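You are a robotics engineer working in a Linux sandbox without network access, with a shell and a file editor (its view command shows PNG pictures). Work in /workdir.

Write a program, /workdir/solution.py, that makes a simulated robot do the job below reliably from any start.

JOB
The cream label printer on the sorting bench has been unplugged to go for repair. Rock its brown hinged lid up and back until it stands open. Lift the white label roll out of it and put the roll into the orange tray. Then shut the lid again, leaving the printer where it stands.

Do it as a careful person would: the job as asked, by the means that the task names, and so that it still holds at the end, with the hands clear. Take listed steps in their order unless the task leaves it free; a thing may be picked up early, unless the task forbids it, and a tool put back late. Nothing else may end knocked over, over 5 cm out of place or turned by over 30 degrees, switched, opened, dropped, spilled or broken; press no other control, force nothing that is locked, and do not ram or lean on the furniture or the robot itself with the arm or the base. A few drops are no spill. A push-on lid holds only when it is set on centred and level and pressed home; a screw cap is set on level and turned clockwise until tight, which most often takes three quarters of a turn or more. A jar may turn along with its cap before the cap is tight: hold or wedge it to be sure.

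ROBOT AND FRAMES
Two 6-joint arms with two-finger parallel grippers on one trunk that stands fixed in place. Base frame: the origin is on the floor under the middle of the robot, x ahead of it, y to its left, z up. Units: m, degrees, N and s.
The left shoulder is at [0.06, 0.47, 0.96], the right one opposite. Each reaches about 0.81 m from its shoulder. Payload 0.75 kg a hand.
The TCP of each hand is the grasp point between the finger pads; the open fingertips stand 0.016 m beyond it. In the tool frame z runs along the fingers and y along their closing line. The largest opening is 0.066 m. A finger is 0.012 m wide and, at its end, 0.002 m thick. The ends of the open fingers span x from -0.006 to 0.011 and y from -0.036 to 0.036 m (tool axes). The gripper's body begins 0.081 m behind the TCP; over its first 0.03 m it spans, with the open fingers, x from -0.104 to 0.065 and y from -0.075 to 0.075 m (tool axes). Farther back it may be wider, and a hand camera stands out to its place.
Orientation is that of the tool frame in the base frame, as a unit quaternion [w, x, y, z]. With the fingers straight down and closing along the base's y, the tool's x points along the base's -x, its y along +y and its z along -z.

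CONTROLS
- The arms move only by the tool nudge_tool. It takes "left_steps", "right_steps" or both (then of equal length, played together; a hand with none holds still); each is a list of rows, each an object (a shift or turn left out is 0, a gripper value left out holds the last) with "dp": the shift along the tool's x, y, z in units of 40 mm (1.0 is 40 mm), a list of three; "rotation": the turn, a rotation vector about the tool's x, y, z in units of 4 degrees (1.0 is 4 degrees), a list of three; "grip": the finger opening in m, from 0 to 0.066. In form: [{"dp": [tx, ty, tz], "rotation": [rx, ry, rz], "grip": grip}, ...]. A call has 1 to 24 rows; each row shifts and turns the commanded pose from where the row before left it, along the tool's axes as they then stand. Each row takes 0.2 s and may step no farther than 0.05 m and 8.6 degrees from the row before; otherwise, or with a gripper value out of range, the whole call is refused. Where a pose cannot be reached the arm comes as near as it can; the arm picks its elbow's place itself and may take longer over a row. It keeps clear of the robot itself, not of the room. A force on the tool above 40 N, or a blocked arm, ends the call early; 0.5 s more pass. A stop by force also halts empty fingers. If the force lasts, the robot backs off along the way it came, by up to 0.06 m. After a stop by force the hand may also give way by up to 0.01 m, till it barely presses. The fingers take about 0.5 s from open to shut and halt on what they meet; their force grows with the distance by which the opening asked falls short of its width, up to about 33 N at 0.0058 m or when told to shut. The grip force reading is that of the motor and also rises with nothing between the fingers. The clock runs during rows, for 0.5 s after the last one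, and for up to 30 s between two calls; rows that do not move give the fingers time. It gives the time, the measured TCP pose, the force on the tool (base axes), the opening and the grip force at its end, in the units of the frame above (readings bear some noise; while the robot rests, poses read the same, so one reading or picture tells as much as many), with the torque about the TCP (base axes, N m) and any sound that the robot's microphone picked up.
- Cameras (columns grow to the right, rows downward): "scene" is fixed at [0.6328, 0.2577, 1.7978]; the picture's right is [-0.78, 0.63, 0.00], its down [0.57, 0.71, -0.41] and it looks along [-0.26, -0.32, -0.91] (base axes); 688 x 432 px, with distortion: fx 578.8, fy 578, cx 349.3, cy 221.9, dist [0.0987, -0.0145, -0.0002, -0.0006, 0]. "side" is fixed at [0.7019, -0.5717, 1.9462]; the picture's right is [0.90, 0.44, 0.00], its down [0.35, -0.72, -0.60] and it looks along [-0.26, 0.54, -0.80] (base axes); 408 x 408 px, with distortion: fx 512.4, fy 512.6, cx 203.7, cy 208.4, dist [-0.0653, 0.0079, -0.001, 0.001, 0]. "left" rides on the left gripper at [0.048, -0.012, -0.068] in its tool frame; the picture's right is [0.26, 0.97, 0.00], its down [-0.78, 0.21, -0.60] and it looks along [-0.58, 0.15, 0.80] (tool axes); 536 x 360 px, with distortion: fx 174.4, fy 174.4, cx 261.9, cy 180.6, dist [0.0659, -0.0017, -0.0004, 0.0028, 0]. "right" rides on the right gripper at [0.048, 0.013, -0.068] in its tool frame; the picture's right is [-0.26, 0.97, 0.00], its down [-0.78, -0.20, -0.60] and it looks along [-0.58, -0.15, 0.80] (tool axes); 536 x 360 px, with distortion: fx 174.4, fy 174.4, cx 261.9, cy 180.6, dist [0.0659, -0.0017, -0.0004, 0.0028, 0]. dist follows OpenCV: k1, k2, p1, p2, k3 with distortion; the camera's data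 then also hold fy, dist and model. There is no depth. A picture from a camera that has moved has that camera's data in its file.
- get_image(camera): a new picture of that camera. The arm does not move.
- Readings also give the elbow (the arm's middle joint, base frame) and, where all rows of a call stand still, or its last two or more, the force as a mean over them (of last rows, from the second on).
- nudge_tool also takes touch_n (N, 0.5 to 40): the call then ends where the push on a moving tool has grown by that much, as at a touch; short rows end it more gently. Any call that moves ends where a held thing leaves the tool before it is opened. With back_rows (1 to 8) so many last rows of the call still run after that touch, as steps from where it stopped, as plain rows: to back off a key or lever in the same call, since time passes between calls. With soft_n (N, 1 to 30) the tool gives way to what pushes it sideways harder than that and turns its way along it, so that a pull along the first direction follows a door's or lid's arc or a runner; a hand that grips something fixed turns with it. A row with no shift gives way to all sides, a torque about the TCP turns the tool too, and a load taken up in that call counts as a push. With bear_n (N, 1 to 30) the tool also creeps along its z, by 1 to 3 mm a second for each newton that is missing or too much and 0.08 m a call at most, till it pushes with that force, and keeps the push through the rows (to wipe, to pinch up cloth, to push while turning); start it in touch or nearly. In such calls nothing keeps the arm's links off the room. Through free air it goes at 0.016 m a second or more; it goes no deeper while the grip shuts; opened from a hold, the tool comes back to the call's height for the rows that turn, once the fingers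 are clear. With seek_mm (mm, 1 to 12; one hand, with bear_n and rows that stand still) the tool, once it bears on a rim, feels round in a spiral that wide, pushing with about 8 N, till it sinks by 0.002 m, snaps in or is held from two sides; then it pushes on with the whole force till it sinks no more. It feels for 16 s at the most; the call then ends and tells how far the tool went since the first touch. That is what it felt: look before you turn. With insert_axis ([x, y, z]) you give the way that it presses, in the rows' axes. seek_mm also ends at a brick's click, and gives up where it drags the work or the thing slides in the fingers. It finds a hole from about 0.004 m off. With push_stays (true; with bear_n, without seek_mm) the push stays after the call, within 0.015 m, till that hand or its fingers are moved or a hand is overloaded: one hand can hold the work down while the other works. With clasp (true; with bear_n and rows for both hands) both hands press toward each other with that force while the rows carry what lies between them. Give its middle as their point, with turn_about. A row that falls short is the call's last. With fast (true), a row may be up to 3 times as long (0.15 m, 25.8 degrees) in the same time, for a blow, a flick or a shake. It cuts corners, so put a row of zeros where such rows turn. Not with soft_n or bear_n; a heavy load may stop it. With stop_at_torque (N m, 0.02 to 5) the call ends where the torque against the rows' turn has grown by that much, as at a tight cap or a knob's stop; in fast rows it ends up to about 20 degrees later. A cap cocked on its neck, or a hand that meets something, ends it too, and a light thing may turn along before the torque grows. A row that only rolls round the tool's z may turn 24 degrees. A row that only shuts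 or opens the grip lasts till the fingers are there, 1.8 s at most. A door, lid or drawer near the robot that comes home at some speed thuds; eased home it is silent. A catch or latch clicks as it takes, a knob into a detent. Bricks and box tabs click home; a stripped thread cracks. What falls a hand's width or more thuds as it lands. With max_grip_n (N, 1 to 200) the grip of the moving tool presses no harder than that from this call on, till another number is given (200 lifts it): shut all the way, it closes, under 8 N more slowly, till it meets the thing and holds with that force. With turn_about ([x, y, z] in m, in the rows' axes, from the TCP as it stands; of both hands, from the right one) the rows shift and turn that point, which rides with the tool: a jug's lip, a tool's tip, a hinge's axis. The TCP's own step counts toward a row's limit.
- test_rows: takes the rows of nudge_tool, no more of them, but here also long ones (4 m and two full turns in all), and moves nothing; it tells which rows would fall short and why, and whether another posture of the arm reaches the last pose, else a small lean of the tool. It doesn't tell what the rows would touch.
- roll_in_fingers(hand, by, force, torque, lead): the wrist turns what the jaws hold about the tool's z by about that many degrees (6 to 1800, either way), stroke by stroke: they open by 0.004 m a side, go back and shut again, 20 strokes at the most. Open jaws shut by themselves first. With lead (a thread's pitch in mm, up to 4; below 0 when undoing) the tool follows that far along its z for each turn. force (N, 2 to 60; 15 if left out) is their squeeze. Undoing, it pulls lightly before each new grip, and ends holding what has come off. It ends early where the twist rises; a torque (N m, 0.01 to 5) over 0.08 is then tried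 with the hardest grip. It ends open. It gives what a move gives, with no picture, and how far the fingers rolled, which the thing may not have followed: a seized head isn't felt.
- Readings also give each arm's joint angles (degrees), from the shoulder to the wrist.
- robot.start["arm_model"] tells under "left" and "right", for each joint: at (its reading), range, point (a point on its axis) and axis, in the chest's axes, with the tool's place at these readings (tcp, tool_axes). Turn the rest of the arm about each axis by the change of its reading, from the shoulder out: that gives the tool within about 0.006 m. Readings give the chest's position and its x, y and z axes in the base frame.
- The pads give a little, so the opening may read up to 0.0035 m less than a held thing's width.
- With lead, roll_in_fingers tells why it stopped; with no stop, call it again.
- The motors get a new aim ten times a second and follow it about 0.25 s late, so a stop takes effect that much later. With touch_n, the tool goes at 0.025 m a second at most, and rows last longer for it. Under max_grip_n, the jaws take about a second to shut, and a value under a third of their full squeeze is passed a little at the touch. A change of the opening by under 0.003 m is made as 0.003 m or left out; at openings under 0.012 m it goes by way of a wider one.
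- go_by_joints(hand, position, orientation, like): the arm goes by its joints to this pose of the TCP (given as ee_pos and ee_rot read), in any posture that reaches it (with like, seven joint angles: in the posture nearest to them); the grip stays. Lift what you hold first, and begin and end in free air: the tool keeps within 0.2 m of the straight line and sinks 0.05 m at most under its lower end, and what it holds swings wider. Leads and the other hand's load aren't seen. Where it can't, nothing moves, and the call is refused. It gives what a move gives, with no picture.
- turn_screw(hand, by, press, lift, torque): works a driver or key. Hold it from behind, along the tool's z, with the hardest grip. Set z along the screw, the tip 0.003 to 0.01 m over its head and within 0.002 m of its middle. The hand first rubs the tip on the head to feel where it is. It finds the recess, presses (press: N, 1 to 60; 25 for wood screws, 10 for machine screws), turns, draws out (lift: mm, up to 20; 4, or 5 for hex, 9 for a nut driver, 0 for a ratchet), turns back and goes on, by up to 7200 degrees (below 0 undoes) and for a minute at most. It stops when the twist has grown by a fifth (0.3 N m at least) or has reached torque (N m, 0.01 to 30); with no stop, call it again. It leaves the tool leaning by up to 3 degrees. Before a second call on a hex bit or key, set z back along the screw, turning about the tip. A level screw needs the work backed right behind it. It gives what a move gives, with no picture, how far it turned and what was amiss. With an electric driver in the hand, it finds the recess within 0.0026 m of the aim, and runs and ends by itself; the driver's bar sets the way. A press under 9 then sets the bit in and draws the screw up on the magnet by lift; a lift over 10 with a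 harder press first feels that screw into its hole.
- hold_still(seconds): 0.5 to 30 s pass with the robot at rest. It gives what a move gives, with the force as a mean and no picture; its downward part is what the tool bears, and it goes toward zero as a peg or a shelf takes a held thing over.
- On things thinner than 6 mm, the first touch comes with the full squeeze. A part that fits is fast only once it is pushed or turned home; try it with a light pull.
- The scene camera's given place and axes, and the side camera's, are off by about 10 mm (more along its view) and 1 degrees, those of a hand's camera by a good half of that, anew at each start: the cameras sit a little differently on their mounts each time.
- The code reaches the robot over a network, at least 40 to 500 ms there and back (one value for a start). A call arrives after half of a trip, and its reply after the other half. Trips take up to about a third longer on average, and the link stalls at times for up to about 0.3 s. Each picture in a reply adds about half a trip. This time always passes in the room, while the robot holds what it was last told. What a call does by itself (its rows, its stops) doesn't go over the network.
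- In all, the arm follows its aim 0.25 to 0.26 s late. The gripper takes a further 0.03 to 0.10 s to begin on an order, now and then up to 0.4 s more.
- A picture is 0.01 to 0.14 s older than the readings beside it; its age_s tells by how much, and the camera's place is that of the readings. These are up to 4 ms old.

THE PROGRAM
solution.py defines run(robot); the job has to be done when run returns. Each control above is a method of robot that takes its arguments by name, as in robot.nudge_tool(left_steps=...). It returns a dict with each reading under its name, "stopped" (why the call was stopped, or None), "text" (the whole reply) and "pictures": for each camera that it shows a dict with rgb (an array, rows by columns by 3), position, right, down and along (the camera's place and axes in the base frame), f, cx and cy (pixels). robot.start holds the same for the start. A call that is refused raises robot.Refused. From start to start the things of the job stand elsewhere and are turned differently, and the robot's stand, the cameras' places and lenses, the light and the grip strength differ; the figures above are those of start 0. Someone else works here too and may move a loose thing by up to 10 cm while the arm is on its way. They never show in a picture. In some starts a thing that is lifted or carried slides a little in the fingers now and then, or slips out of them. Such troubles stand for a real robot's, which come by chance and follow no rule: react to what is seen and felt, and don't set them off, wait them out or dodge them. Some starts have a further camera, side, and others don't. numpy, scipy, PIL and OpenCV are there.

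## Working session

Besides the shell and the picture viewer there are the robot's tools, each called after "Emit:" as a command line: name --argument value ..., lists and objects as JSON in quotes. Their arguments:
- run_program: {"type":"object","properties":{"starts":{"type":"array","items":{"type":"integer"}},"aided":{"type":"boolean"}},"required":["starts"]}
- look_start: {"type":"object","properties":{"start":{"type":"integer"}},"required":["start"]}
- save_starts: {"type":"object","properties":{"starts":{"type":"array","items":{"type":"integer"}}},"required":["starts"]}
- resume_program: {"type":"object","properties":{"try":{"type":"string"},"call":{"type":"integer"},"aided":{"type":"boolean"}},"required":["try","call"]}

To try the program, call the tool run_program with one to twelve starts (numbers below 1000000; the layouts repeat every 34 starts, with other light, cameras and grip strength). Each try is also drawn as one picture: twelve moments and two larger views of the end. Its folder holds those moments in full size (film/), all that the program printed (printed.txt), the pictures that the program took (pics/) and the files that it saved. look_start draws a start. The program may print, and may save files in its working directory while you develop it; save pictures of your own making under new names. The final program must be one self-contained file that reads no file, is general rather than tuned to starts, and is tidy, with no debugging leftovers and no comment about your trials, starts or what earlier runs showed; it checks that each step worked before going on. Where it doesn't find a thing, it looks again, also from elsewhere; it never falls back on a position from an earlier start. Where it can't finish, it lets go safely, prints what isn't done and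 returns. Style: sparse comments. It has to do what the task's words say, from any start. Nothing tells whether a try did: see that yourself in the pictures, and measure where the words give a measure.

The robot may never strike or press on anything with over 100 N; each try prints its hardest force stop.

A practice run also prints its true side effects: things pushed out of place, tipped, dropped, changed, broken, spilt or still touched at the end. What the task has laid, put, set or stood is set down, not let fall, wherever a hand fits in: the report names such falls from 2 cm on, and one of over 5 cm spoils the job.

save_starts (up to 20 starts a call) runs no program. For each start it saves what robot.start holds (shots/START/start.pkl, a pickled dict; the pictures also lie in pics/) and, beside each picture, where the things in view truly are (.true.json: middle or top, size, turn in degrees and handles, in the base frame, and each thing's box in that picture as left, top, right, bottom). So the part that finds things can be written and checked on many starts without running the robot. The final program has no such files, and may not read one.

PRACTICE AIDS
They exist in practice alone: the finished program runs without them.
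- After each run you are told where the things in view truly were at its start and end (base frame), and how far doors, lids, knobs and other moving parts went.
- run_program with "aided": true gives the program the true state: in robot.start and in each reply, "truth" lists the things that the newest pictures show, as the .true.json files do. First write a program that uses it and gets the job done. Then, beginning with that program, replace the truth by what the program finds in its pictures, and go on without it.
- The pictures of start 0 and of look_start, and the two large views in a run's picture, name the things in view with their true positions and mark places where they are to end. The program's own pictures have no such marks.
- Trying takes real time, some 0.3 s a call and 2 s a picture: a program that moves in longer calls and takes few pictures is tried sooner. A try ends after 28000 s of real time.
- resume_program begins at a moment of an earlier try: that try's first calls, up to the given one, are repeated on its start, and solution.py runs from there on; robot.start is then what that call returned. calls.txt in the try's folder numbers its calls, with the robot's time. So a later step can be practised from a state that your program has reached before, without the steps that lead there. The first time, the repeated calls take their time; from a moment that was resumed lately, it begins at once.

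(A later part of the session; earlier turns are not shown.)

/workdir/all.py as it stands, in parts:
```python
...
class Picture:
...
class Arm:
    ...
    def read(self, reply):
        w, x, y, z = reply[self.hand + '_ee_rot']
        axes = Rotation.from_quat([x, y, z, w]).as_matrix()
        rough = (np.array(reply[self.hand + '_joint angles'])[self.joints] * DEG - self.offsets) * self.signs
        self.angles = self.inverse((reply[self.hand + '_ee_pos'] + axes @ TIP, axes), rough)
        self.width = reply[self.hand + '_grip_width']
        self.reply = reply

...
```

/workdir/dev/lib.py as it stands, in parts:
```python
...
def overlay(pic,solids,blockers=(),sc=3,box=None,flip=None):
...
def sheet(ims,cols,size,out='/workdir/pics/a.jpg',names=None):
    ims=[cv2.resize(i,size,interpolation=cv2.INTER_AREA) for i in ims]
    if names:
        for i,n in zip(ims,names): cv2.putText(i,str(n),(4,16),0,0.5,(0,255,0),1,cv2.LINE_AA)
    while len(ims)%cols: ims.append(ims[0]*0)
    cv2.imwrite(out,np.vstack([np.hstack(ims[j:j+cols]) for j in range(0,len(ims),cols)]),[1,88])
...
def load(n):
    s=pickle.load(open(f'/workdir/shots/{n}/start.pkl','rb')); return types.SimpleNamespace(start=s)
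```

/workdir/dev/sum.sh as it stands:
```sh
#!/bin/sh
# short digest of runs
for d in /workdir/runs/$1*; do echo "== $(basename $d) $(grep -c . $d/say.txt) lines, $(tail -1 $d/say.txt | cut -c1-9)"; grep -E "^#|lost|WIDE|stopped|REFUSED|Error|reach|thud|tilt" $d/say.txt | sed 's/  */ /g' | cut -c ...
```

View /workdir/runs/014_start38/film.png

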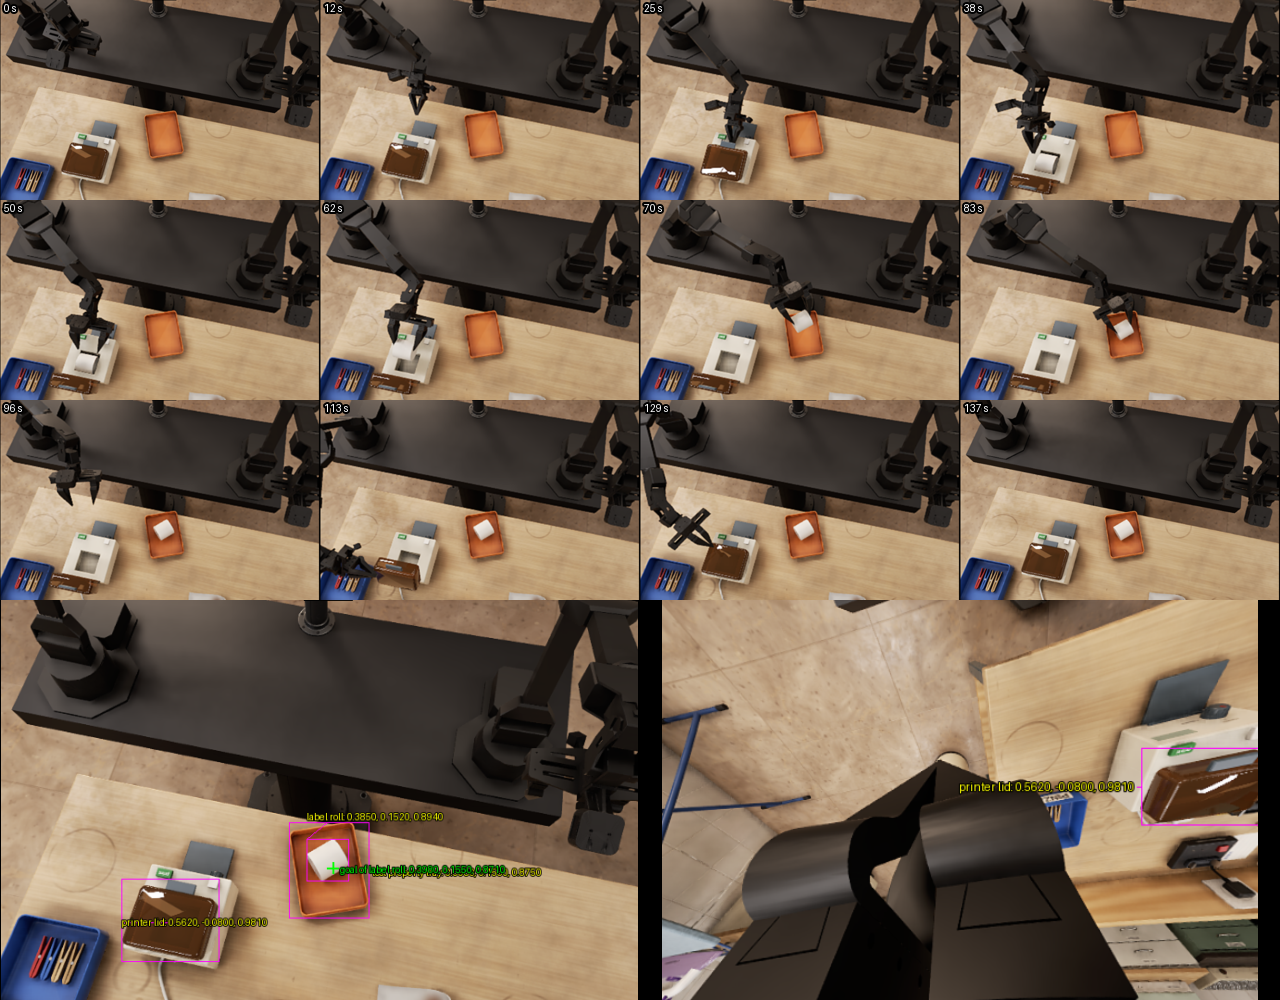

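Emit:
run_program --starts '[1021,1026,1028,1029,1030,1031,1033,1034]'

```text
start 1021: the program ran to its end; ended at 86 s after 53 calls; force stops 0; side effects: label roll was let fall 3 cm into its place; picture: runs/015_start1021/film.png
truly, at the start (base frame, m): printer lid middle [0.562, -0.08, 0.981], turned to -0.0 degrees (shut 0.0, open 95.0); lost property tray middle [0.477, 0.14, 0.875], turned 131.0 degrees; print button middle [0.484, -0.125, 0.954], slid to -0.0 (shut 0.0, open 0.004); printer switch middle [0.483, -0.035, 0.954], turned to -0.0 degrees (shut 0.0, open 18.0); label dial middle [0.462, -0.047, 0.901], turned to 0.0 degrees (shut 0.0, open 180.0); label printer middle [0.508, -0.08, 0.905], turned -90.0 degrees
truly, at the end (base frame, m): printer lid middle [0.649, -0.08, 1.007], turned to 95.0 degrees (shut 0.0, open 95.0); label roll middle [0.565, -0.079, 0.949], turned -90.0 degrees; lost property tray middle [0.477, 0.14, 0.875], turned 131.0 degrees; printer switch middle [0.483, -0.035, 0.954], turned to -0.0 degrees (shut 0.0, open 18.0); label dial middle [0.462, -0.047, 0.901], turned to 0.0 degrees (shut 0.0, open 180.0); print button middle [0.484, -0.125, 0.954], slid to -0.0 (shut 0.0, open 0.004); label printer middle [0.508, -0.08, 0.905], turned -90.0 degrees; tester button middle [0.688, 0.177, 0.887], slid to -0.0 (shut 0.0, open 0.004); battery tester middle [0.71, 0.15, 0.88], turned -90.0 degrees; label printer plug middle [0.726, 0.02, 0.881], turned 87.0 degrees; label printer cord middle [0.703, -0.057, 0.867]; battery tester spring contact middle [0.738, 0.175, 0.896], slid to -0.0 (shut 0.0, open 0.004)
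truly, parts that move: printer lid turns from 0 (shut) to 95 (open) degrees: -0 at the start, -0 to 95 on the way, 95 at the end; print button slides from 0 (shut) to 4 (open) mm: -0 at the start, -0 to -0 on the way, -0 at the end; printer switch turns from 0 (shut) to 18 (open) degrees: -0 at the start, -0 to -0 on the way, -0 at the end; label dial turns from 0 (shut) to 180 (open) degrees: 0 at the start, 0 to 0 on the way, 0 at the end; peg jaw turns from 0 (shut) to 14 (open) degrees: -0 at the start, -0 to -0 on the way, -0 at the end; peg jaw turns from 0 (shut) to 14 (open) degrees: -0 at the start, -0 to -0 on the way, -0 at the end; peg jaw turns from 0 (shut) to 14 (open) degrees: -0 at the start, -0 to -0 on the way, -0 at the end; peg jaw turns from 0 (shut) to 14 (open) degrees: -0 at the start, -0 to -0 on the way, -0 at the end
Not done: put the roll into the tray; shut the lid (the roll lies where no hand can take it)

start 1026: the program ran to its end; ended at 133 s after 75 calls; force stops 0; side effects: none; picture: runs/015_start1026/film.png
truly, at the start (base frame, m): printer lid middle [0.562, 0.02, 0.981], turned to -0.0 degrees (shut 0.0, open 95.0); lost property tray middle [0.493, 0.244, 0.875], turned 51.0 degrees; printer switch middle [0.483, 0.065, 0.954], turned to -0.0 degrees (shut 0.0, open 18.0); label dial middle [0.462, 0.053, 0.901], turned to 0.0 degrees (shut 0.0, open 180.0); print button middle [0.484, -0.025, 0.954], slid to -0.0 (shut 0.0, open 0.004); label printer middle [0.508, 0.02, 0.905], turned -90.0 degrees
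truly, at the end (base frame, m): printer lid middle [0.562, 0.02, 0.981], turned to -0.0 degrees (shut 0.0, open 95.0); label roll middle [0.49, 0.245, 0.894], turned -138.0 degrees; lost property tray middle [0.493, 0.244, 0.875], turned 51.0 degrees
truly, parts that move: printer lid turns from 0 (shut) to 95 (open) degrees: -0 at the start, -0 to 95 on the way, -0 at the end; printer switch turns from 0 (shut) to 18 (open) degrees: -0 at the start, -0 to -0 on the way, -0 at the end; label dial turns from 0 (shut) to 180 (open) degrees: 0 at the start, 0 to 0 on the way, 0 at the end; print button slides from 0 (shut) to 4 (open) mm: -0 at the start, -0 to -0 on the way, -0 at the end; peg jaw turns from 0 (shut) to 14 (open) degrees: -0 at the start, -0 to -0 on the way, -0 at the end; tester button slides from 0 (shut) to 4 (open) mm: -0 at the start, -0 to -0 on the way, -0 at the end; peg jaw turns from 0 (shut) to 14 (open) degrees: -0 at the start, -0 to -0 on the way, -0 at the end; peg jaw turns from 0 (shut) to 14 (open) degrees: -0 at the start, -0 to -0 on the way, -0 at the end

start 1028: the program ran to its end; ended at 139 s after 81 calls; force stops 0; side effects: none; picture: runs/015_start1028/film.png
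truly, at the start (base frame, m): printer lid middle [0.612, -0.13, 0.981], turned to -0.0 degrees (shut 0.0, open 95.0); lost property tray middle [0.516, 0.178, 0.875], turned 86.0 degrees; print button middle [0.534, -0.175, 0.954], slid to -0.0 (shut 0.0, open 0.004); printer switch middle [0.533, -0.085, 0.954], turned to -0.0 degrees (shut 0.0, open 18.0); label dial middle [0.512, -0.097, 0.901], turned to 0.0 degrees (shut 0.0, open 180.0); label printer middle [0.558, -0.13, 0.905], turned -90.0 degrees
truly, at the end (base frame, m): printer lid middle [0.612, -0.13, 0.981], turned to -0.0 degrees (shut 0.0, open 95.0); label roll middle [0.5, 0.135, 0.894], turned -15.0 degrees; lost property tray middle [0.516, 0.178, 0.875], turned 86.0 degrees; print button middle [0.535, -0.175, 0.954], slid to -0.0 (shut 0.0, open 0.004)
truly, parts that move: printer lid turns from 0 (shut) to 95 (open) degrees: -0 at the start, -0 to 95 on the way, -0 at the end; print button slides from 0 (shut) to 4 (open) mm: -0 at the start, -0 to -0 on the way, -0 at the end; printer switch turns from 0 (shut) to 18 (open) degrees: -0 at the start, -0 to -0 on the way, -0 at the end; label dial turns from 0 (shut) to 180 (open) degrees: 0 at the start, 0 to 0 on the way, 0 at the end; peg jaw turns from 0 (shut) to 14 (open) degrees: -0 at the start, -0 to -0 on the way, -0 at the end; peg jaw turns from 0 (shut) to 14 (open) degrees: -0 at the start, -0 to -0 on the way, -0 at the end; peg jaw turns from 0 (shut) to 14 (open) degrees: -0 at the start, -0 to -0 on the way, -0 at the end; peg jaw turns from 0 (shut) to 14 (open) degrees: -0 at the start, -0 to -0 on the way, -0 at the end

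start 1029: the program ran to its end; ended at 130 s after 77 calls; force stops 0; side effects: none; picture: runs/015_start1029/film.png
truly, at the start (base frame, m): printer lid middle [0.562, 0.02, 0.981], turned to -0.0 degrees (shut 0.0, open 95.0); lost property tray middle [0.451, 0.35, 0.875], turned 50.0 degrees; printer switch middle [0.483, 0.065, 0.954], turned to -0.0 degrees (shut 0.0, open 18.0); label dial middle [0.462, 0.053, 0.901], turned to 0.0 degrees (shut 0.0, open 180.0); print button middle [0.484, -0.025, 0.954], slid to -0.0 (shut 0.0, open 0.004); label printer middle [0.508, 0.02, 0.905], turned -90.0 degrees
truly, at the end (base frame, m): printer lid middle [0.562, 0.02, 0.981], turned to -0.0 degrees (shut 0.0, open 95.0); label roll middle [0.463, 0.366, 0.893], turned -127.0 degrees; lost property tray middle [0.452, 0.349, 0.875], turned 50.0 degrees
truly, parts that move: printer lid turns from 0 (shut) to 95 (open) degrees: -0 at the start, -0 to 95 on the way, -0 at the end; printer switch turns from 0 (shut) to 18 (open) degrees: -0 at the start, -0 to -0 on the way, -0 at the end; label dial turns from 0 (shut) to 180 (open) degrees: 0 at the start, 0 to 0 on the way, 0 at the end; print button slides from 0 (shut) to 4 (open) mm: -0 at the start, -0 to -0 on the way, -0 at the end; peg jaw turns from 0 (shut) to 14 (open) degrees: -0 at the start, -0 to -0 on the way, -0 at the end; tester button slides from 0 (shut) to 4 (open) mm: -0 at the start, -0 to -0 on the way, -0 at the end; peg jaw turns from 0 (shut) to 14 (open) degrees: -0 at the start, -0 to -0 on the way, -0 at the end; peg jaw turns from 0 (shut) to 14 (open) degrees: -0 at the start, -0 to -0 on the way, -0 at the end

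start 1030: the program ran to its end; ended at 122 s after 76 calls; force stops 0; side effects: none; picture: runs/015_start1030/film.png
truly, at the start (base frame, m): printer lid middle [0.562, -0.08, 0.981], turned to -0.0 degrees (shut 0.0, open 95.0); lost property tray middle [0.435, 0.166, 0.875], turned -9.0 degrees; print button middle [0.484, -0.125, 0.954], slid to -0.0 (shut 0.0, open 0.004); printer switch middle [0.483, -0.035, 0.954], turned to -0.0 degrees (shut 0.0, open 18.0); label dial middle [0.462, -0.047, 0.901], turned to 0.0 degrees (shut 0.0, open 180.0); label printer middle [0.508, -0.08, 0.905], turned -90.0 degrees
truly, at the end (base frame, m): printer lid middle [0.562, -0.08, 0.981], turned to -0.0 degrees (shut 0.0, open 95.0); label roll middle [0.44, 0.18, 0.894], turned -11.0 degrees; lost property tray middle [0.435, 0.166, 0.875], turned -9.0 degrees
truly, parts that move: printer lid turns from 0 (shut) to 95 (open) degrees: -0 at the start, -0 to 95 on the way, -0 at the end; print button slides from 0 (shut) to 4 (open) mm: -0 at the start, -0 to -0 on the way, -0 at the end; printer switch turns from 0 (shut) to 18 (open) degrees: -0 at the start, -0 to -0 on the way, -0 at the end; label dial turns from 0 (shut) to 180 (open) degrees: 0 at the start, 0 to 0 on the way, 0 at the end; peg jaw turns from 0 (shut) to 14 (open) degrees: -0 at the start, -0 to -0 on the way, -0 at the end; peg jaw turns from 0 (shut) to 14 (open) degrees: -0 at the start, -0 to -0 on the way, -0 at the end; peg jaw turns from 0 (shut) to 14 (open) degrees: -0 at the start, -0 to -0 on the way, -0 at the end; peg jaw turns from 0 (shut) to 14 (open) degrees: -0 at the start, -0 to -0 on the way, -0 at the end

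start 1031: the program ran to its end; ended at 127 s after 69 calls; force stops 0; side effects: label roll was dropped, not set down; label roll was let fall 7 cm into its place; picture: runs/015_start1031/film.png
truly, at the start (base frame, m): printer lid middle [0.562, 0.02, 0.981], turned to -0.0 degrees (shut 0.0, open 95.0); lost property tray middle [0.457, 0.317, 0.875], turned -170.0 degrees; print button middle [0.484, -0.025, 0.954], slid to -0.0 (shut 0.0, open 0.004); printer switch middle [0.483, 0.065, 0.954], turned to -0.0 degrees (shut 0.0, open 18.0); label dial middle [0.462, 0.053, 0.901], turned to 0.0 degrees (shut 0.0, open 180.0); label printer middle [0.508, 0.02, 0.905], turned -90.0 degrees
truly, at the end (base frame, m): printer lid middle [0.65, 0.02, 1.007], turned to 94.9 degrees (shut 0.0, open 95.0); label roll middle [0.567, 0.016, 0.949], turned -90.0 degrees; lost property tray middle [0.457, 0.317, 0.875], turned -170.0 degrees; printer switch middle [0.484, 0.066, 0.954], turned to -0.0 degrees (shut 0.0, open 18.0); label dial middle [0.462, 0.054, 0.901], turned to 0.0 degrees (shut 0.0, open 180.0); print button middle [0.484, -0.024, 0.954], slid to -0.0 (shut 0.0, open 0.004); label printer middle [0.508, 0.021, 0.905], turned -90.0 degrees; tester button middle [0.688, 0.277, 0.887], slid to -0.0 (shut 0.0, open 0.004); label printer plug middle [0.726, 0.12, 0.881], turned 87.0 degrees; battery tester middle [0.71, 0.25, 0.88], turned -90.0 degrees; battery tester spring contact middle [0.738, 0.275, 0.896], slid to -0.0 (shut 0.0, open 0.004); label printer cord middle [0.703, 0.043, 0.867]
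truly, parts that move: printer lid turns from 0 (shut) to 95 (open) degrees: -0 at the start, -0 to 95 on the way, 94.9 at the end; print button slides from 0 (shut) to 4 (open) mm: -0 at the start, -0 to -0 on the way, -0 at the end; printer switch turns from 0 (shut) to 18 (open) degrees: -0 at the start, -0 to -0 on the way, -0 at the end; label dial turns from 0 (shut) to 180 (open) degrees: 0 at the start, 0 to 0 on the way, 0 at the end; peg jaw turns from 0 (shut) to 14 (open) degrees: -0 at the start, -0 to -0 on the way, -0 at the end; tester button slides from 0 (shut) to 4 (open) mm: -0 at the start, -0 to -0 on the way, -0 at the end; peg jaw turns from 0 (shut) to 14 (open) degrees: -0 at the start, -0 to -0 on the way, -0 at the end; peg jaw turns from 0 (shut) to 14 (open) degrees: -0 at the start, -0 to -0 on the way, -0 at the end
Not done: put the roll into the tray; shut the lid (the roll lies where no hand can take it)

start 1033: the program ran to its end; ended at 130 s after 77 calls; force stops 0; side effects: none; picture: runs/015_start1033/film.png
truly, at the start (base frame, m): printer lid middle [0.562, -0.08, 0.981], turned to -0.0 degrees (shut 0.0, open 95.0); lost property tray middle [0.457, 0.207, 0.875], turned 29.0 degrees; print button middle [0.484, -0.125, 0.954], slid to -0.0 (shut 0.0, open 0.004); printer switch middle [0.483, -0.035, 0.954], turned to -0.0 degrees (shut 0.0, open 18.0); label dial middle [0.462, -0.047, 0.901], turned to 0.0 degrees (shut 0.0, open 180.0); label printer middle [0.508, -0.08, 0.905], turned -90.0 degrees
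truly, at the end (base frame, m): printer lid middle [0.562, -0.08, 0.981], turned to -0.0 degrees (shut 0.0, open 95.0); label roll middle [0.442, 0.185, 0.894], turned -50.0 degrees; lost property tray middle [0.457, 0.207, 0.875], turned 29.0 degrees
truly, parts that move: printer lid turns from 0 (shut) to 95 (open) degrees: -0 at the start, -0 to 95 on the way, -0 at the end; print button slides from 0 (shut) to 4 (open) mm: -0 at the start, -0 to -0 on the way, -0 at the end; printer switch turns from 0 (shut) to 18 (open) degrees: -0 at the start, -0 to -0 on the way, -0 at the end; label dial turns from 0 (shut) to 180 (open) degrees: 0 at the start, 0 to 0 on the way, 0 at the end; peg jaw turns from 0 (shut) to 14 (open) degrees: -0 at the start, -0 to -0 on the way, -0 at the end; peg jaw turns from 0 (shut) to 14 (open) degrees: -0 at the start, -0 to -0 on the way, -0 at the end; peg jaw turns from 0 (shut) to 14 (open) degrees: -0 at the start, -0 to -0 on the way, -0 at the end; peg jaw turns from 0 (shut) to 14 (open) degrees: -0 at the start, -0 to -0 on the way, -0 at the end

start 1034: the program ran to its end; ended at 145 s after 81 calls; force stops 0; side effects: none; picture: runs/015_start1034/film.png
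truly, at the start (base frame, m): printer lid middle [0.562, -0.08, 0.981], turned to -0.0 degrees (shut 0.0, open 95.0); lost property tray middle [0.409, 0.145, 0.875], turned -159.0 degrees; print button middle [0.484, -0.125, 0.954], slid to -0.0 (shut 0.0, open 0.004); printer switch middle [0.483, -0.035, 0.954], turned to -0.0 degrees (shut 0.0, open 18.0); label dial middle [0.462, -0.047, 0.901], turned to 0.0 degrees (shut 0.0, open 180.0); label printer middle [0.508, -0.08, 0.905], turned -90.0 degrees
truly, at the end (base frame, m): printer lid middle [0.562, -0.08, 0.981], turned to -0.0 degrees (shut 0.0, open 95.0); label roll middle [0.397, 0.142, 0.893], turned -50.0 degrees; lost property tray middle [0.409, 0.145, 0.875], turned -159.0 degrees
truly, parts that move: printer lid turns from 0 (shut) to 95 (open) degrees: -0 at the start, -0 to 95 on the way, -0 at the end; print button slides from 0 (shut) to 4 (open) mm: -0 at the start, -0 to -0 on the way, -0 at the end; printer switch turns from 0 (shut) to 18 (open) degrees: -0 at the start, -0 to -0 on the way, -0 at the end; label dial turns from 0 (shut) to 180 (open) degrees: 0 at the start, 0 to 0 on the way, 0 at the end; peg jaw turns from 0 (shut) to 14 (open) degrees: -0 at the start, -0 to -0 on the way, -0 at the end; peg jaw turns from 0 (shut) to 14 (open) degrees: -0 at the start, -0 to -0 on the way, -0 at the end; peg jaw turns from 0 (shut) to 14 (open) degrees: -0 at the start, -0 to -0 on the way, -0 at the end; peg jaw turns from 0 (shut) to 14 (open) degrees: -0 at the start, -0 to -0 on the way, -0 at the end
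```

```bash
cd /workdir && sh dev/sum.sh 015; tail -n +33 runs/015_start1021/say.txt | cut -c1-330; echo;  tail -n +33 runs/015_start1031/say.txt | cut -c1-330
```

```text
== 015_start1021 66 lines, cpu 20.78
36 nudge r 17 t58.8 [ 530.9 -88.5 1023.5] F [-2.4 -5.7 -1.7] w0.0 g23 stopped in row 13 (right hand): the held thing left the tool; the commanded pose is now the measured one right joints al
# setback the roll is not in the fingers
# seek 19 []
# seek 20 []
# seek 21 [(np.float64(0.39), array([490.9, -10.6, 979.7]), 0, True), (np.float64(0.31), array([574.9, 301.4, 890. ]), 25, True)]
 lost 22 right roll [491.3 -17.3 980. 4.4] r44/98 s11 [-81.6 1.2 94.1] 
# setback lost sight of the roll
# seek 23 []
# seek 24 []
# seek 25 [(np.float64(0.36), array([421.2, -48.6, 899.7]), -75, True), (np.float64(0.3), array([565.2, 323.4, 890. ]), 25, True)]
== 015_start1026 82 lines, cpu 27.85
# seek 24 [(np.float64(0.41), array([502.3, 228.6, 893.7]), -50, True)]
== 015_start1028 88 lines, cpu 31.38
 lost 21 right tray [514. 184.5 859.9 85.8] s0 [-40.8 15.7 158.1] 
# seek 25 [(np.float64(0.63), array([501.9, 148.2, 893.8]), 75, True), (np.float64(0.61), array([501.9, 148.2, 893.8]), -75, True)]
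 lost 31 right printer [ 593.3 -123.7 949.5 0.1] lid 48.5 b27/32 l64/183 t8/53 s0 [ 44.3 -47.7 96.8] 
== 015_start1029 84 lines, cpu 27.59
# seek 24 [(np.float64(0.36), array([461.7, 356.6, 893.9]), -50, True), (np.float64(0.33), array([473.7, 356.6, 893.9]), 0, True)]
== 015_start1030 83 lines, cpu 28.66
# seek 24 [(np.float64(0.37), array([455.5, 201.2, 893.7]), 75, True)]
== 015_start1031 82 lines, cpu 26.24
40 nudge l 23 t79.9 [ 521.2 24. 1048.8] F [ 5.1 -8.8 3.2] w0.0 g23 stopped in row 1 (left hand): the held thing left the tool; the commanded pose is now the measured one left joints allow a 
# setback the roll is not in the fingers
# seek 21 []
# seek 22 []
# seek 23 []
# seek 24 []
# seek 25 []
# seek 26 [(np.float64(0.33), array([491.6, 33.3, 979.6]), 0, True), (np.float64(0.33), array([515.6, -50.7, 979.6]), 75, True), (np.float64(0.32), array([515.6, -50.7, 979.6]), 0, False)]
 lost 29 left roll [466.4 32.3 981.5 -0.4] r31/109 s5 [-32.9 0.6 41.6] 
# setback lost sight of the roll
# seek 30 []
# seek 31 []
# seek 32 []
# seek 33 [(np.float64(0.24), array([805.7, 328.9, 889.8]), -75, True)]
== 015_start1033 84 lines, cpu 28.64
 lost 21 right tray [461.6 208.7 860. 28.9] s0 [-40.7 -15.4 161.8] 
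 loca 24 right tray WIDE [456. 207.5 859.6 27.6] t53/101 s0 [-32.6 -16.5 52.6] 
# seek 25 [(np.float64(0.45), array([456. , 183.5, 893.6]), 25, True), (np.float64(0.35), array([444. , 183.5, 893.6]), 75, True)]
 loca 25 right tray WIDE [464.3 201.6 859.4 27.6] t76/119 s0 [-89.3 -25.2 123.3] 
== 015_start1034 88 lines, cpu 30.40
# seek 24 [(np.float64(0.55), array([400.4, 135.6, 893.9]), 25, True), (np.float64(0.37), array([400.4, 147.6, 893.9]), 75, True)]
 loca 24 right tray WIDE [408.3 142.8 859.8 21.4] t84/105 s0 [-66.2 -15.5 129.5] 
29 nudge r 4 t48.8 [511.3 -89.3 999.3] F [-12.2 -13.5  -0.6] w65.9 g0  
  loca 16 right printer  [540.  -79.1 949.7  -0.6] lid 94.6 [25.7 -0.2 -1.2  0.1] b199/201 l85/87 t18/18 r64/68 s0 [-12.5   0.1  37. ] 
31 nudge r 2 t50.6 [525.4 -89.2 990.3] F [-13.  -13.7  -0.2] w65.9 g0  
  loca 17 right printer  [540.  -79.1 949.7  -0.6] lid 94.6 [25.8 -0.1 -1.1  0.1] b209/211 l80/80 t17/19 r70/76 s0 [ 2.1  0.3 27.9] 
33 nudge r 4 t52.9 [546.8 -89.8 973.8] F [-12.8 -14.5  -0.8] w65.9 g0  
  loca 18 right printer  [540.  -79.2 949.7  -0.6] lid 94.6 [26.1 -0.1 -1.2  0.1] b86/90 l82/84 t7/19 r90/92 s0 [23.3 -0.4 11.8] 
35 nudge r 3 t55.2 [547.1 -89.4 973.9] F [-11.3 -11.4   1.4] w59.3 g33  
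36 nudge r 17 t58.8 [ 530.9  -88.5 1023.5] F [-2.4 -5.7 -1.7] w0.0 g23 stopped in row 13 (right hand): the held thing left the tool; the commanded pose is now the measured one right joints allow a turn about the tool's z of: [270.0, -80.0]|stopped in row 13 (right hand): the held thing left the tool; the commanded pose is now th
# setback the roll is not in the fingers
37 nudge r 7 t60.7 [ 463.8  -89.3 1079.8] F [ 8.6 14.4 -0.2] w0.0 g23  
38 go_by r 0 t64.9 [ 306.7 -470.7 1186.9] F [12.   0.1  8.1] w0.0 g23  
39 hold_ r 0 t67.4 [ 306.2 -470.8 1186.5] F [10.9  1.4  7.7] w0.0 g23  
  loca 19 scene tray  [473.4 139.5 860.1 -49.8]   t116/117 s0  
# seek 19 []
  loca 20 side tray  [473.5 139.5 860.  -49.7]   t62/66 s0  
# seek 20 []
42 go_by l 0 t70.1 [ 392.7   85.5 1139.1] F [-4.3  5.2 -2.5] w65.9 g0  
# seek 21 [(np.float64(0.39), array([490.9, -10.6, 979.7]), 0, True), (np.float64(0.31), array([574.9, 301.4, 890. ]), 25, True)]
  loca 21 left roll  [491.3 -17.3 980.    4.4]   r31/50 s1 [-86.2 115.9 139.5] 
44 go_by l 0 t74.3 [ 302.6  464.3 1194.4] F [ 9.  -1.5 12.3] w65.9 g0  
45 nudge r 3 t76.2 [ 304.3 -471.6 1186.7] F [ 8.1 -0.9  4.2] w65.9 g0  
46 go_by r 0 t78.3 [ 402.4  -16.9 1092.8] F [ -8.9 -18.   -6.3] w65.9 g0  
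  lost 22 right roll  [491.3 -17.3 980.    4.4]   r44/98 s11 [-81.6   1.2  94.1] 
# setback lost sight of the roll
48 go_by r 0 t80.5 [ 307.  -470.2 1187.4] F [11.7  1.1  9.1] w65.9 g0  
49 hold_ r 0 t83.1 [ 306.3 -469.8 1186.7] F [11.4  0.3  6.9] w65.9 g0  
  loca 23 scene tray  [473.5 139.5 860.1 -49.8]   t116/117 s0  
# seek 23 []
  loca 24 side tray  [473.5 139.5 860.  -49.7]   t63/66 s0  
# seek 24 []
52 go_by l 0 t85.9 [ 390.2   78.2 1137.5] F [ 3.7 -4.9  2. ] w65.9 g0  
# seek 25 [(np.float64(0.36), array([421.2, -48.6, 899.7]), -75, True), (np.float64(0.3), array([565.2, 323.4, 890. ]), 25, True)]
  loca 25 left roll  [422.  -51.9 899.9 -84.1]   r34/58 s1 [-138.5  -12.5  211.5] 
cpu 20.781525563000002

  loca 15 left printer  [551.2  24.6 949.7   0.3] lid 95.2 [25.7 -0.2 -0.9 -0.1] b126/145 l71/71 t16/17 r52/52 s1 [-46.3   2.8  60.3] 
30 nudge l 4 t63.4 [ 524.9   23.1 1000.6] F [-15.8  21.5  -3.1] w65.5 g0  
  loca 16 left printer  [551.3  24.3 949.7   0.3] lid 95.2 [25.7 -0.2 -1.  -0.2] b202/205 l65/79 t16/18 r60/63 s0 [-12.2  -0.6  38.2] 
32 nudge l 2 t65.9 [538.8  23.5 990.9] F [-18.3  22.6  -3.3] w65.5 g0  
  loca 17 left printer  [551.4  24.2 949.6   0.3] lid 95.4 [25.7 -0.3 -1.  -0.2] b219/221 l69/69 t16/18 r63/70 s0 [ 1.9 -0.2 28.2] 
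34 nudge l 5 t69.0 [560.5  23.  972.6] F [-19.3  23.1  -2.7] w65.5 g0  
  loca 18 left printer  [551.4  24.2 949.6   0.3] lid 95.4 [25.9 -0.3 -1.  -0.2] b62/85 l71/79 t5/17 r75/81 s0 [23.  -0.7 10.2] 
36 nudge l 3 t72.0 [561.2  21.5 972.9] F [-3.3  2.2  3.1] w59.2 g33  
37 nudge l 17 t76.3 [ 521.4   21.8 1048.9] F [ 16.2 -23.3   1.3] w59.9 g0  
  loca 19 scene tray  [461.4 320.7 860.   10.1]   t77/79 s0  
  loca 20 side tray  [461.4 320.7 860.   10.1]   t36/36 s0  
40 nudge l 23 t79.9 [ 521.2   24.  1048.8] F [ 5.1 -8.8  3.2] w0.0 g23 stopped in row 1 (left hand): the held thing left the tool; the commanded pose is now the measured one left joints allow a turn about the tool's z of: [250.0, -90.0]|stopped in row 1 (left hand): the held thing left the tool; the commanded pose is now the mea
# setback the roll is not in the fingers
41 go_by l 0 t82.3 [ 296.7  467.6 1196.4] F [10.7 -0.6 10.8] w0.0 g23  
42 hold_ r 0 t85.2 [ 298.4 -471.1 1192.1] F [1.  0.1 0.3] w65.9 g0  
  loca 21 scene tray  [461.5 320.7 860.   10.1]   t63/78 s0  
# seek 21 []
  loca 22 side tray  [461.5 320.7 859.9  10.1]   t67/68 s0  
# seek 22 []
45 go_by l 0 t89.8 [ 385.5   86.8 1143.6] F [-5.2  8.1 -2.9] w0.0 g23  
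# seek 23 []
47 go_by l 0 t92.0 [ 497.2  182.4 1133.8] F [-7.2  5.8 -2.7] w0.0 g22  
# seek 24 []
49 go_by l 0 t95.2 [ 444.6  347.8 1185.3] F [17.7 -7.7 14.2] w0.0 g22  
# seek 25 []
51 go_by l 0 t97.5 [ 297.3  467.2 1196.7] F [10.8 -1.6 10.6] w0.0 g23  
52 go_by r 0 t100.1 [ 393.2  -86.2 1143.1] F [-4.1 -7.  -3.5] w65.9 g0  
# seek 26 [(np.float64(0.33), array([491.6,  33.3, 979.6]), 0, True), (np.float64(0.33), array([515.6, -50.7, 979.6]), 75, True), (np.float64(0.32), array([515.6, -50.7, 979.6]), 0, False)]
  loca 26 right roll  [489.7  26.8 979.3  -0.1]   r27/42 s1 [ -97.8 -108.5  149.9] 
54 go_by r 0 t105.0 [ 299.4 -472.9 1187.8] F [10.8  1.3 11.1] w65.9 g0  
55 nudge l 3 t106.9 [ 295.3  467.9 1195.1] F [ 7.9 -1.3  6.9] w65.9 g0  
56 go_by l 0 t109.2 [ 395.4   25.8 1093.6] F [ -9.5  22.6 -10.2] w65.9 g0  
  loca 27 left roll  [465.8  31.9 981.5  -0.5]   r64/89 s11 [-52.4  -7.5  74.8] 
58 nudge l 2 t111.2 [ 390.3   30.4 1092.7] F [ 10.8 -23.6   8.5] w65.9 g0  
  loca 28 left roll  [466.4  32.3 981.5  -0.4]   r59/86 s1 [-59.1  -3.6  75.3] 
60 nudge l 4 t113.6 [ 417.    32.5 1060. ] F [-2.7  4.1  1.9] w65.9 g0  
  lost 29 left roll  [466.4  32.3 981.5  -0.4]   r31/109 s5 [-32.9   0.6  41.6] 
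# setback lost sight of the roll
62 go_by l 0 t116.5 [ 287.5  466.2 1205.8] F [10.2 -1.2 10.3] w65.9 g0  
63 hold_ r 0 t119.4 [ 298.1 -473.5 1187.4] F [6.3 1.1 3.9] w65.9 g0  
  loca 30 scene tray  [463.1 322.  859.8  10.3]   t64/78 s0  
# seek 30 []
  loca 31 side tray  [463.1 322.  859.8  10.3]   t67/68 s0  
# seek 31 []
66 go_by l 0 t124.0 [ 378.4   90.8 1161. ] F [-6.1  8.9 -5.7] w65.9 g0  
# seek 32 []
68 go_by l 0 t126.3 [ 487.8  184.7 1151.9] F [-4.6  3.7 -0.7] w65.9 g0  
# seek 33 [(np.float64(0.24), array([805.7, 328.9, 889.8]), -75, True)]
  loca 33 left roll  [809.  329.8 890.1 -84.2]   r28/74 s1 [ 114.6 -322.9  224. ] 
cpu 26.247694018999997
```

View /workdir/runs/015_start1031/film.png

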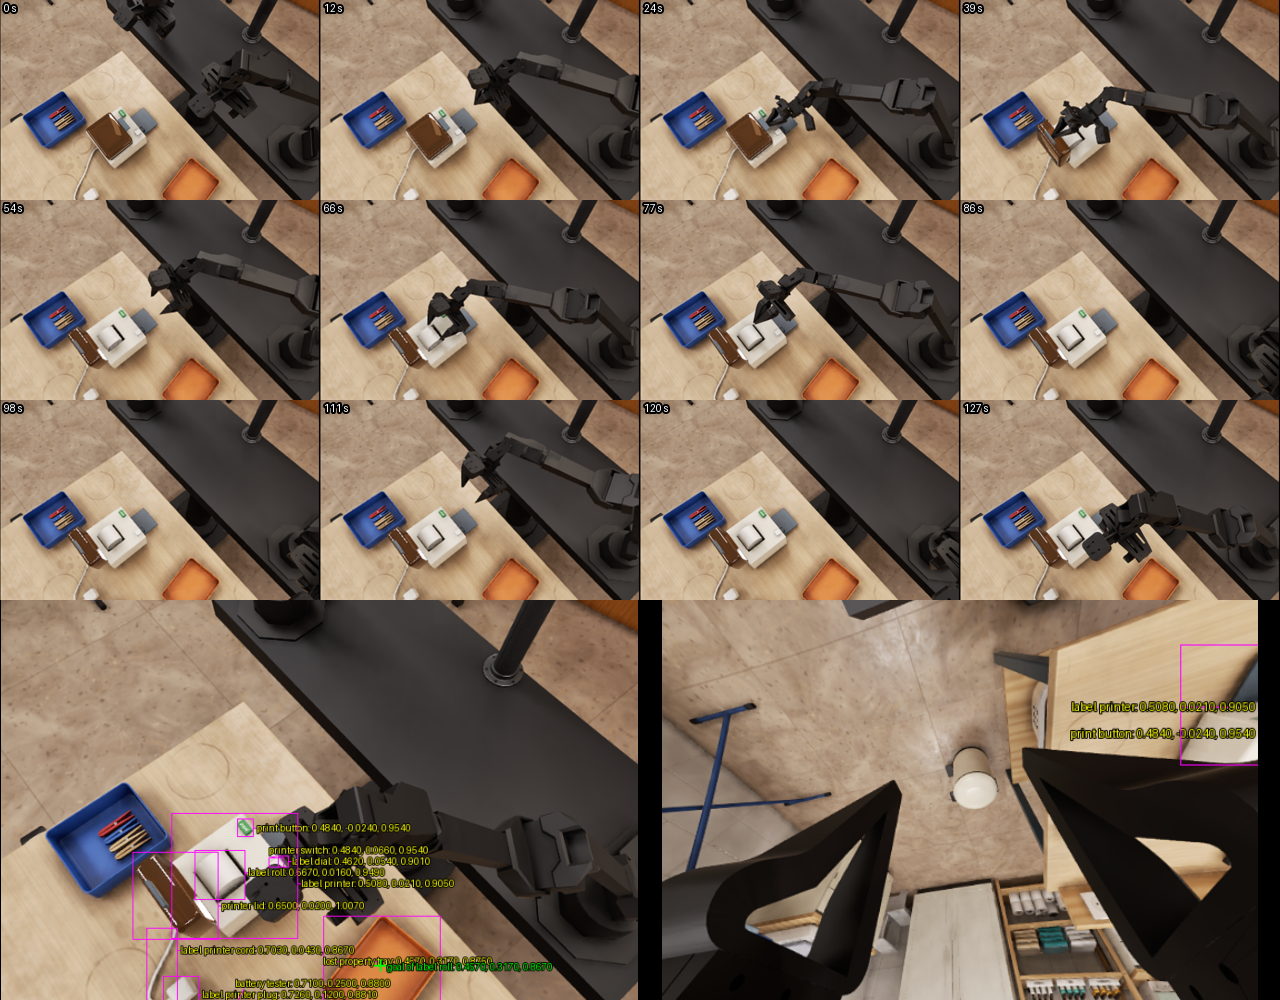

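```bash
cd /workdir && cat > dev/raw.py <<'E'
exec(open('/workdir/dev/lib.py').read())
ims=[];names=[]
for a in sys.argv[2:]:
    d,ns=a.split(':'); d=sorted(glob.glob('/workdir/runs/'+d))[-1]
    LOG,PICS=pickle.load(open(d+'/log.pkl','rb'))
    for n in map(int,ns.split(',')):
        pic=Picture(*PICS[n]); ims.append(overlay(pic,{},(),2)); names.append(f'{os.path.basename(d)} {n}')
cols=int(sys.argv[1]); w=min(1500//cols,1072); sheet(ims,cols,(w,w*360//536),names=names)
E
python dev/raw.py 3 015_start1021:19,20,21,25 014_start37:24 015_start1029:24 015_start1030:24 015_start1028:25 015_start1033:25
```

```text
(no output)
```

View /workdir/pics/a.jpg

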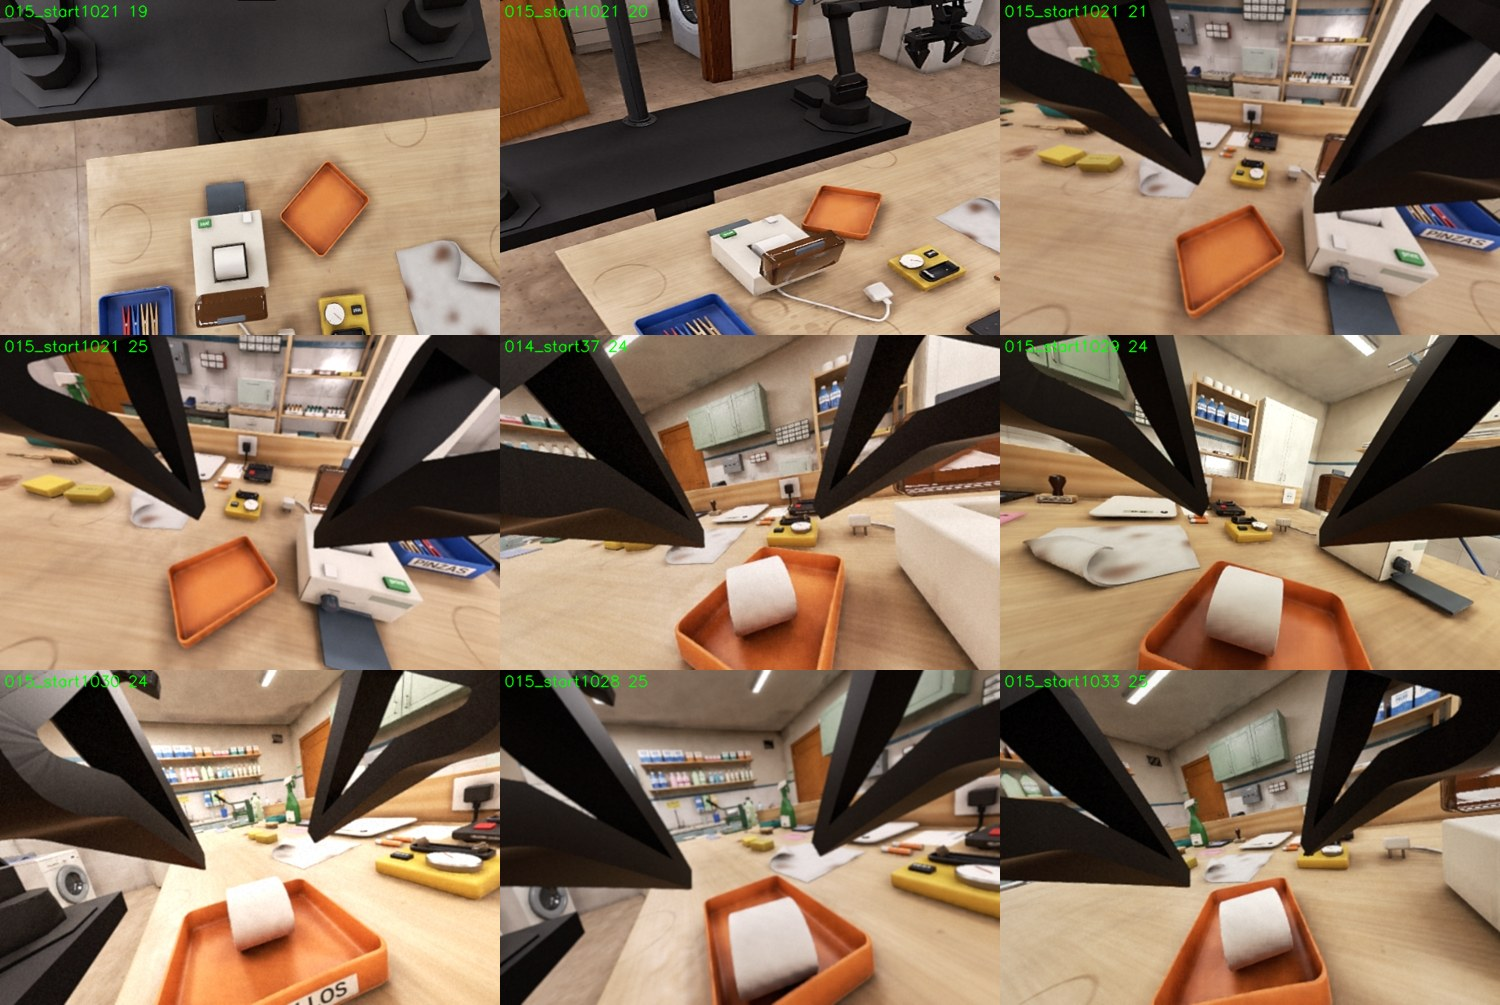

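```bash
cd /workdir && cat > dev/showthing.py <<'E'
exec(open('/workdir/dev/lib.py').read())
ims=[];names=[]
thing=sys.argv[1]
for a in sys.argv[3:]:
    d,ns=a.split(':'); d=sorted(glob.glob('/workdir/runs/'+d))[-1]
    LOG,PICS=pickle.load(open(d+'/log.pkl','rb'))
    for n in map(int,ns.split(',')):
        pic=Picture(*PICS[n]); fits=[f for f in LOG if f['n']==n and f['thing']==thing]
        f=fits[-1]
        ims.append(overlay(pic,f['solids'],f['blockers'],4)); names.append(f'{os.path.basename(d)[4:]} {n} {f["support"].get(thing)}')
cols=int(sys.argv[2]); w=min(1500//cols,500); sheet(ims,cols,(w,w),names=names)
E
python dev/showthing.py roll 4 014_start37:24 014_start38:24 015_start1029:24 015_start1030:24 015_start1028:25 015_start1033:25 015_start1021:21,25
```

```text
(no output)
```

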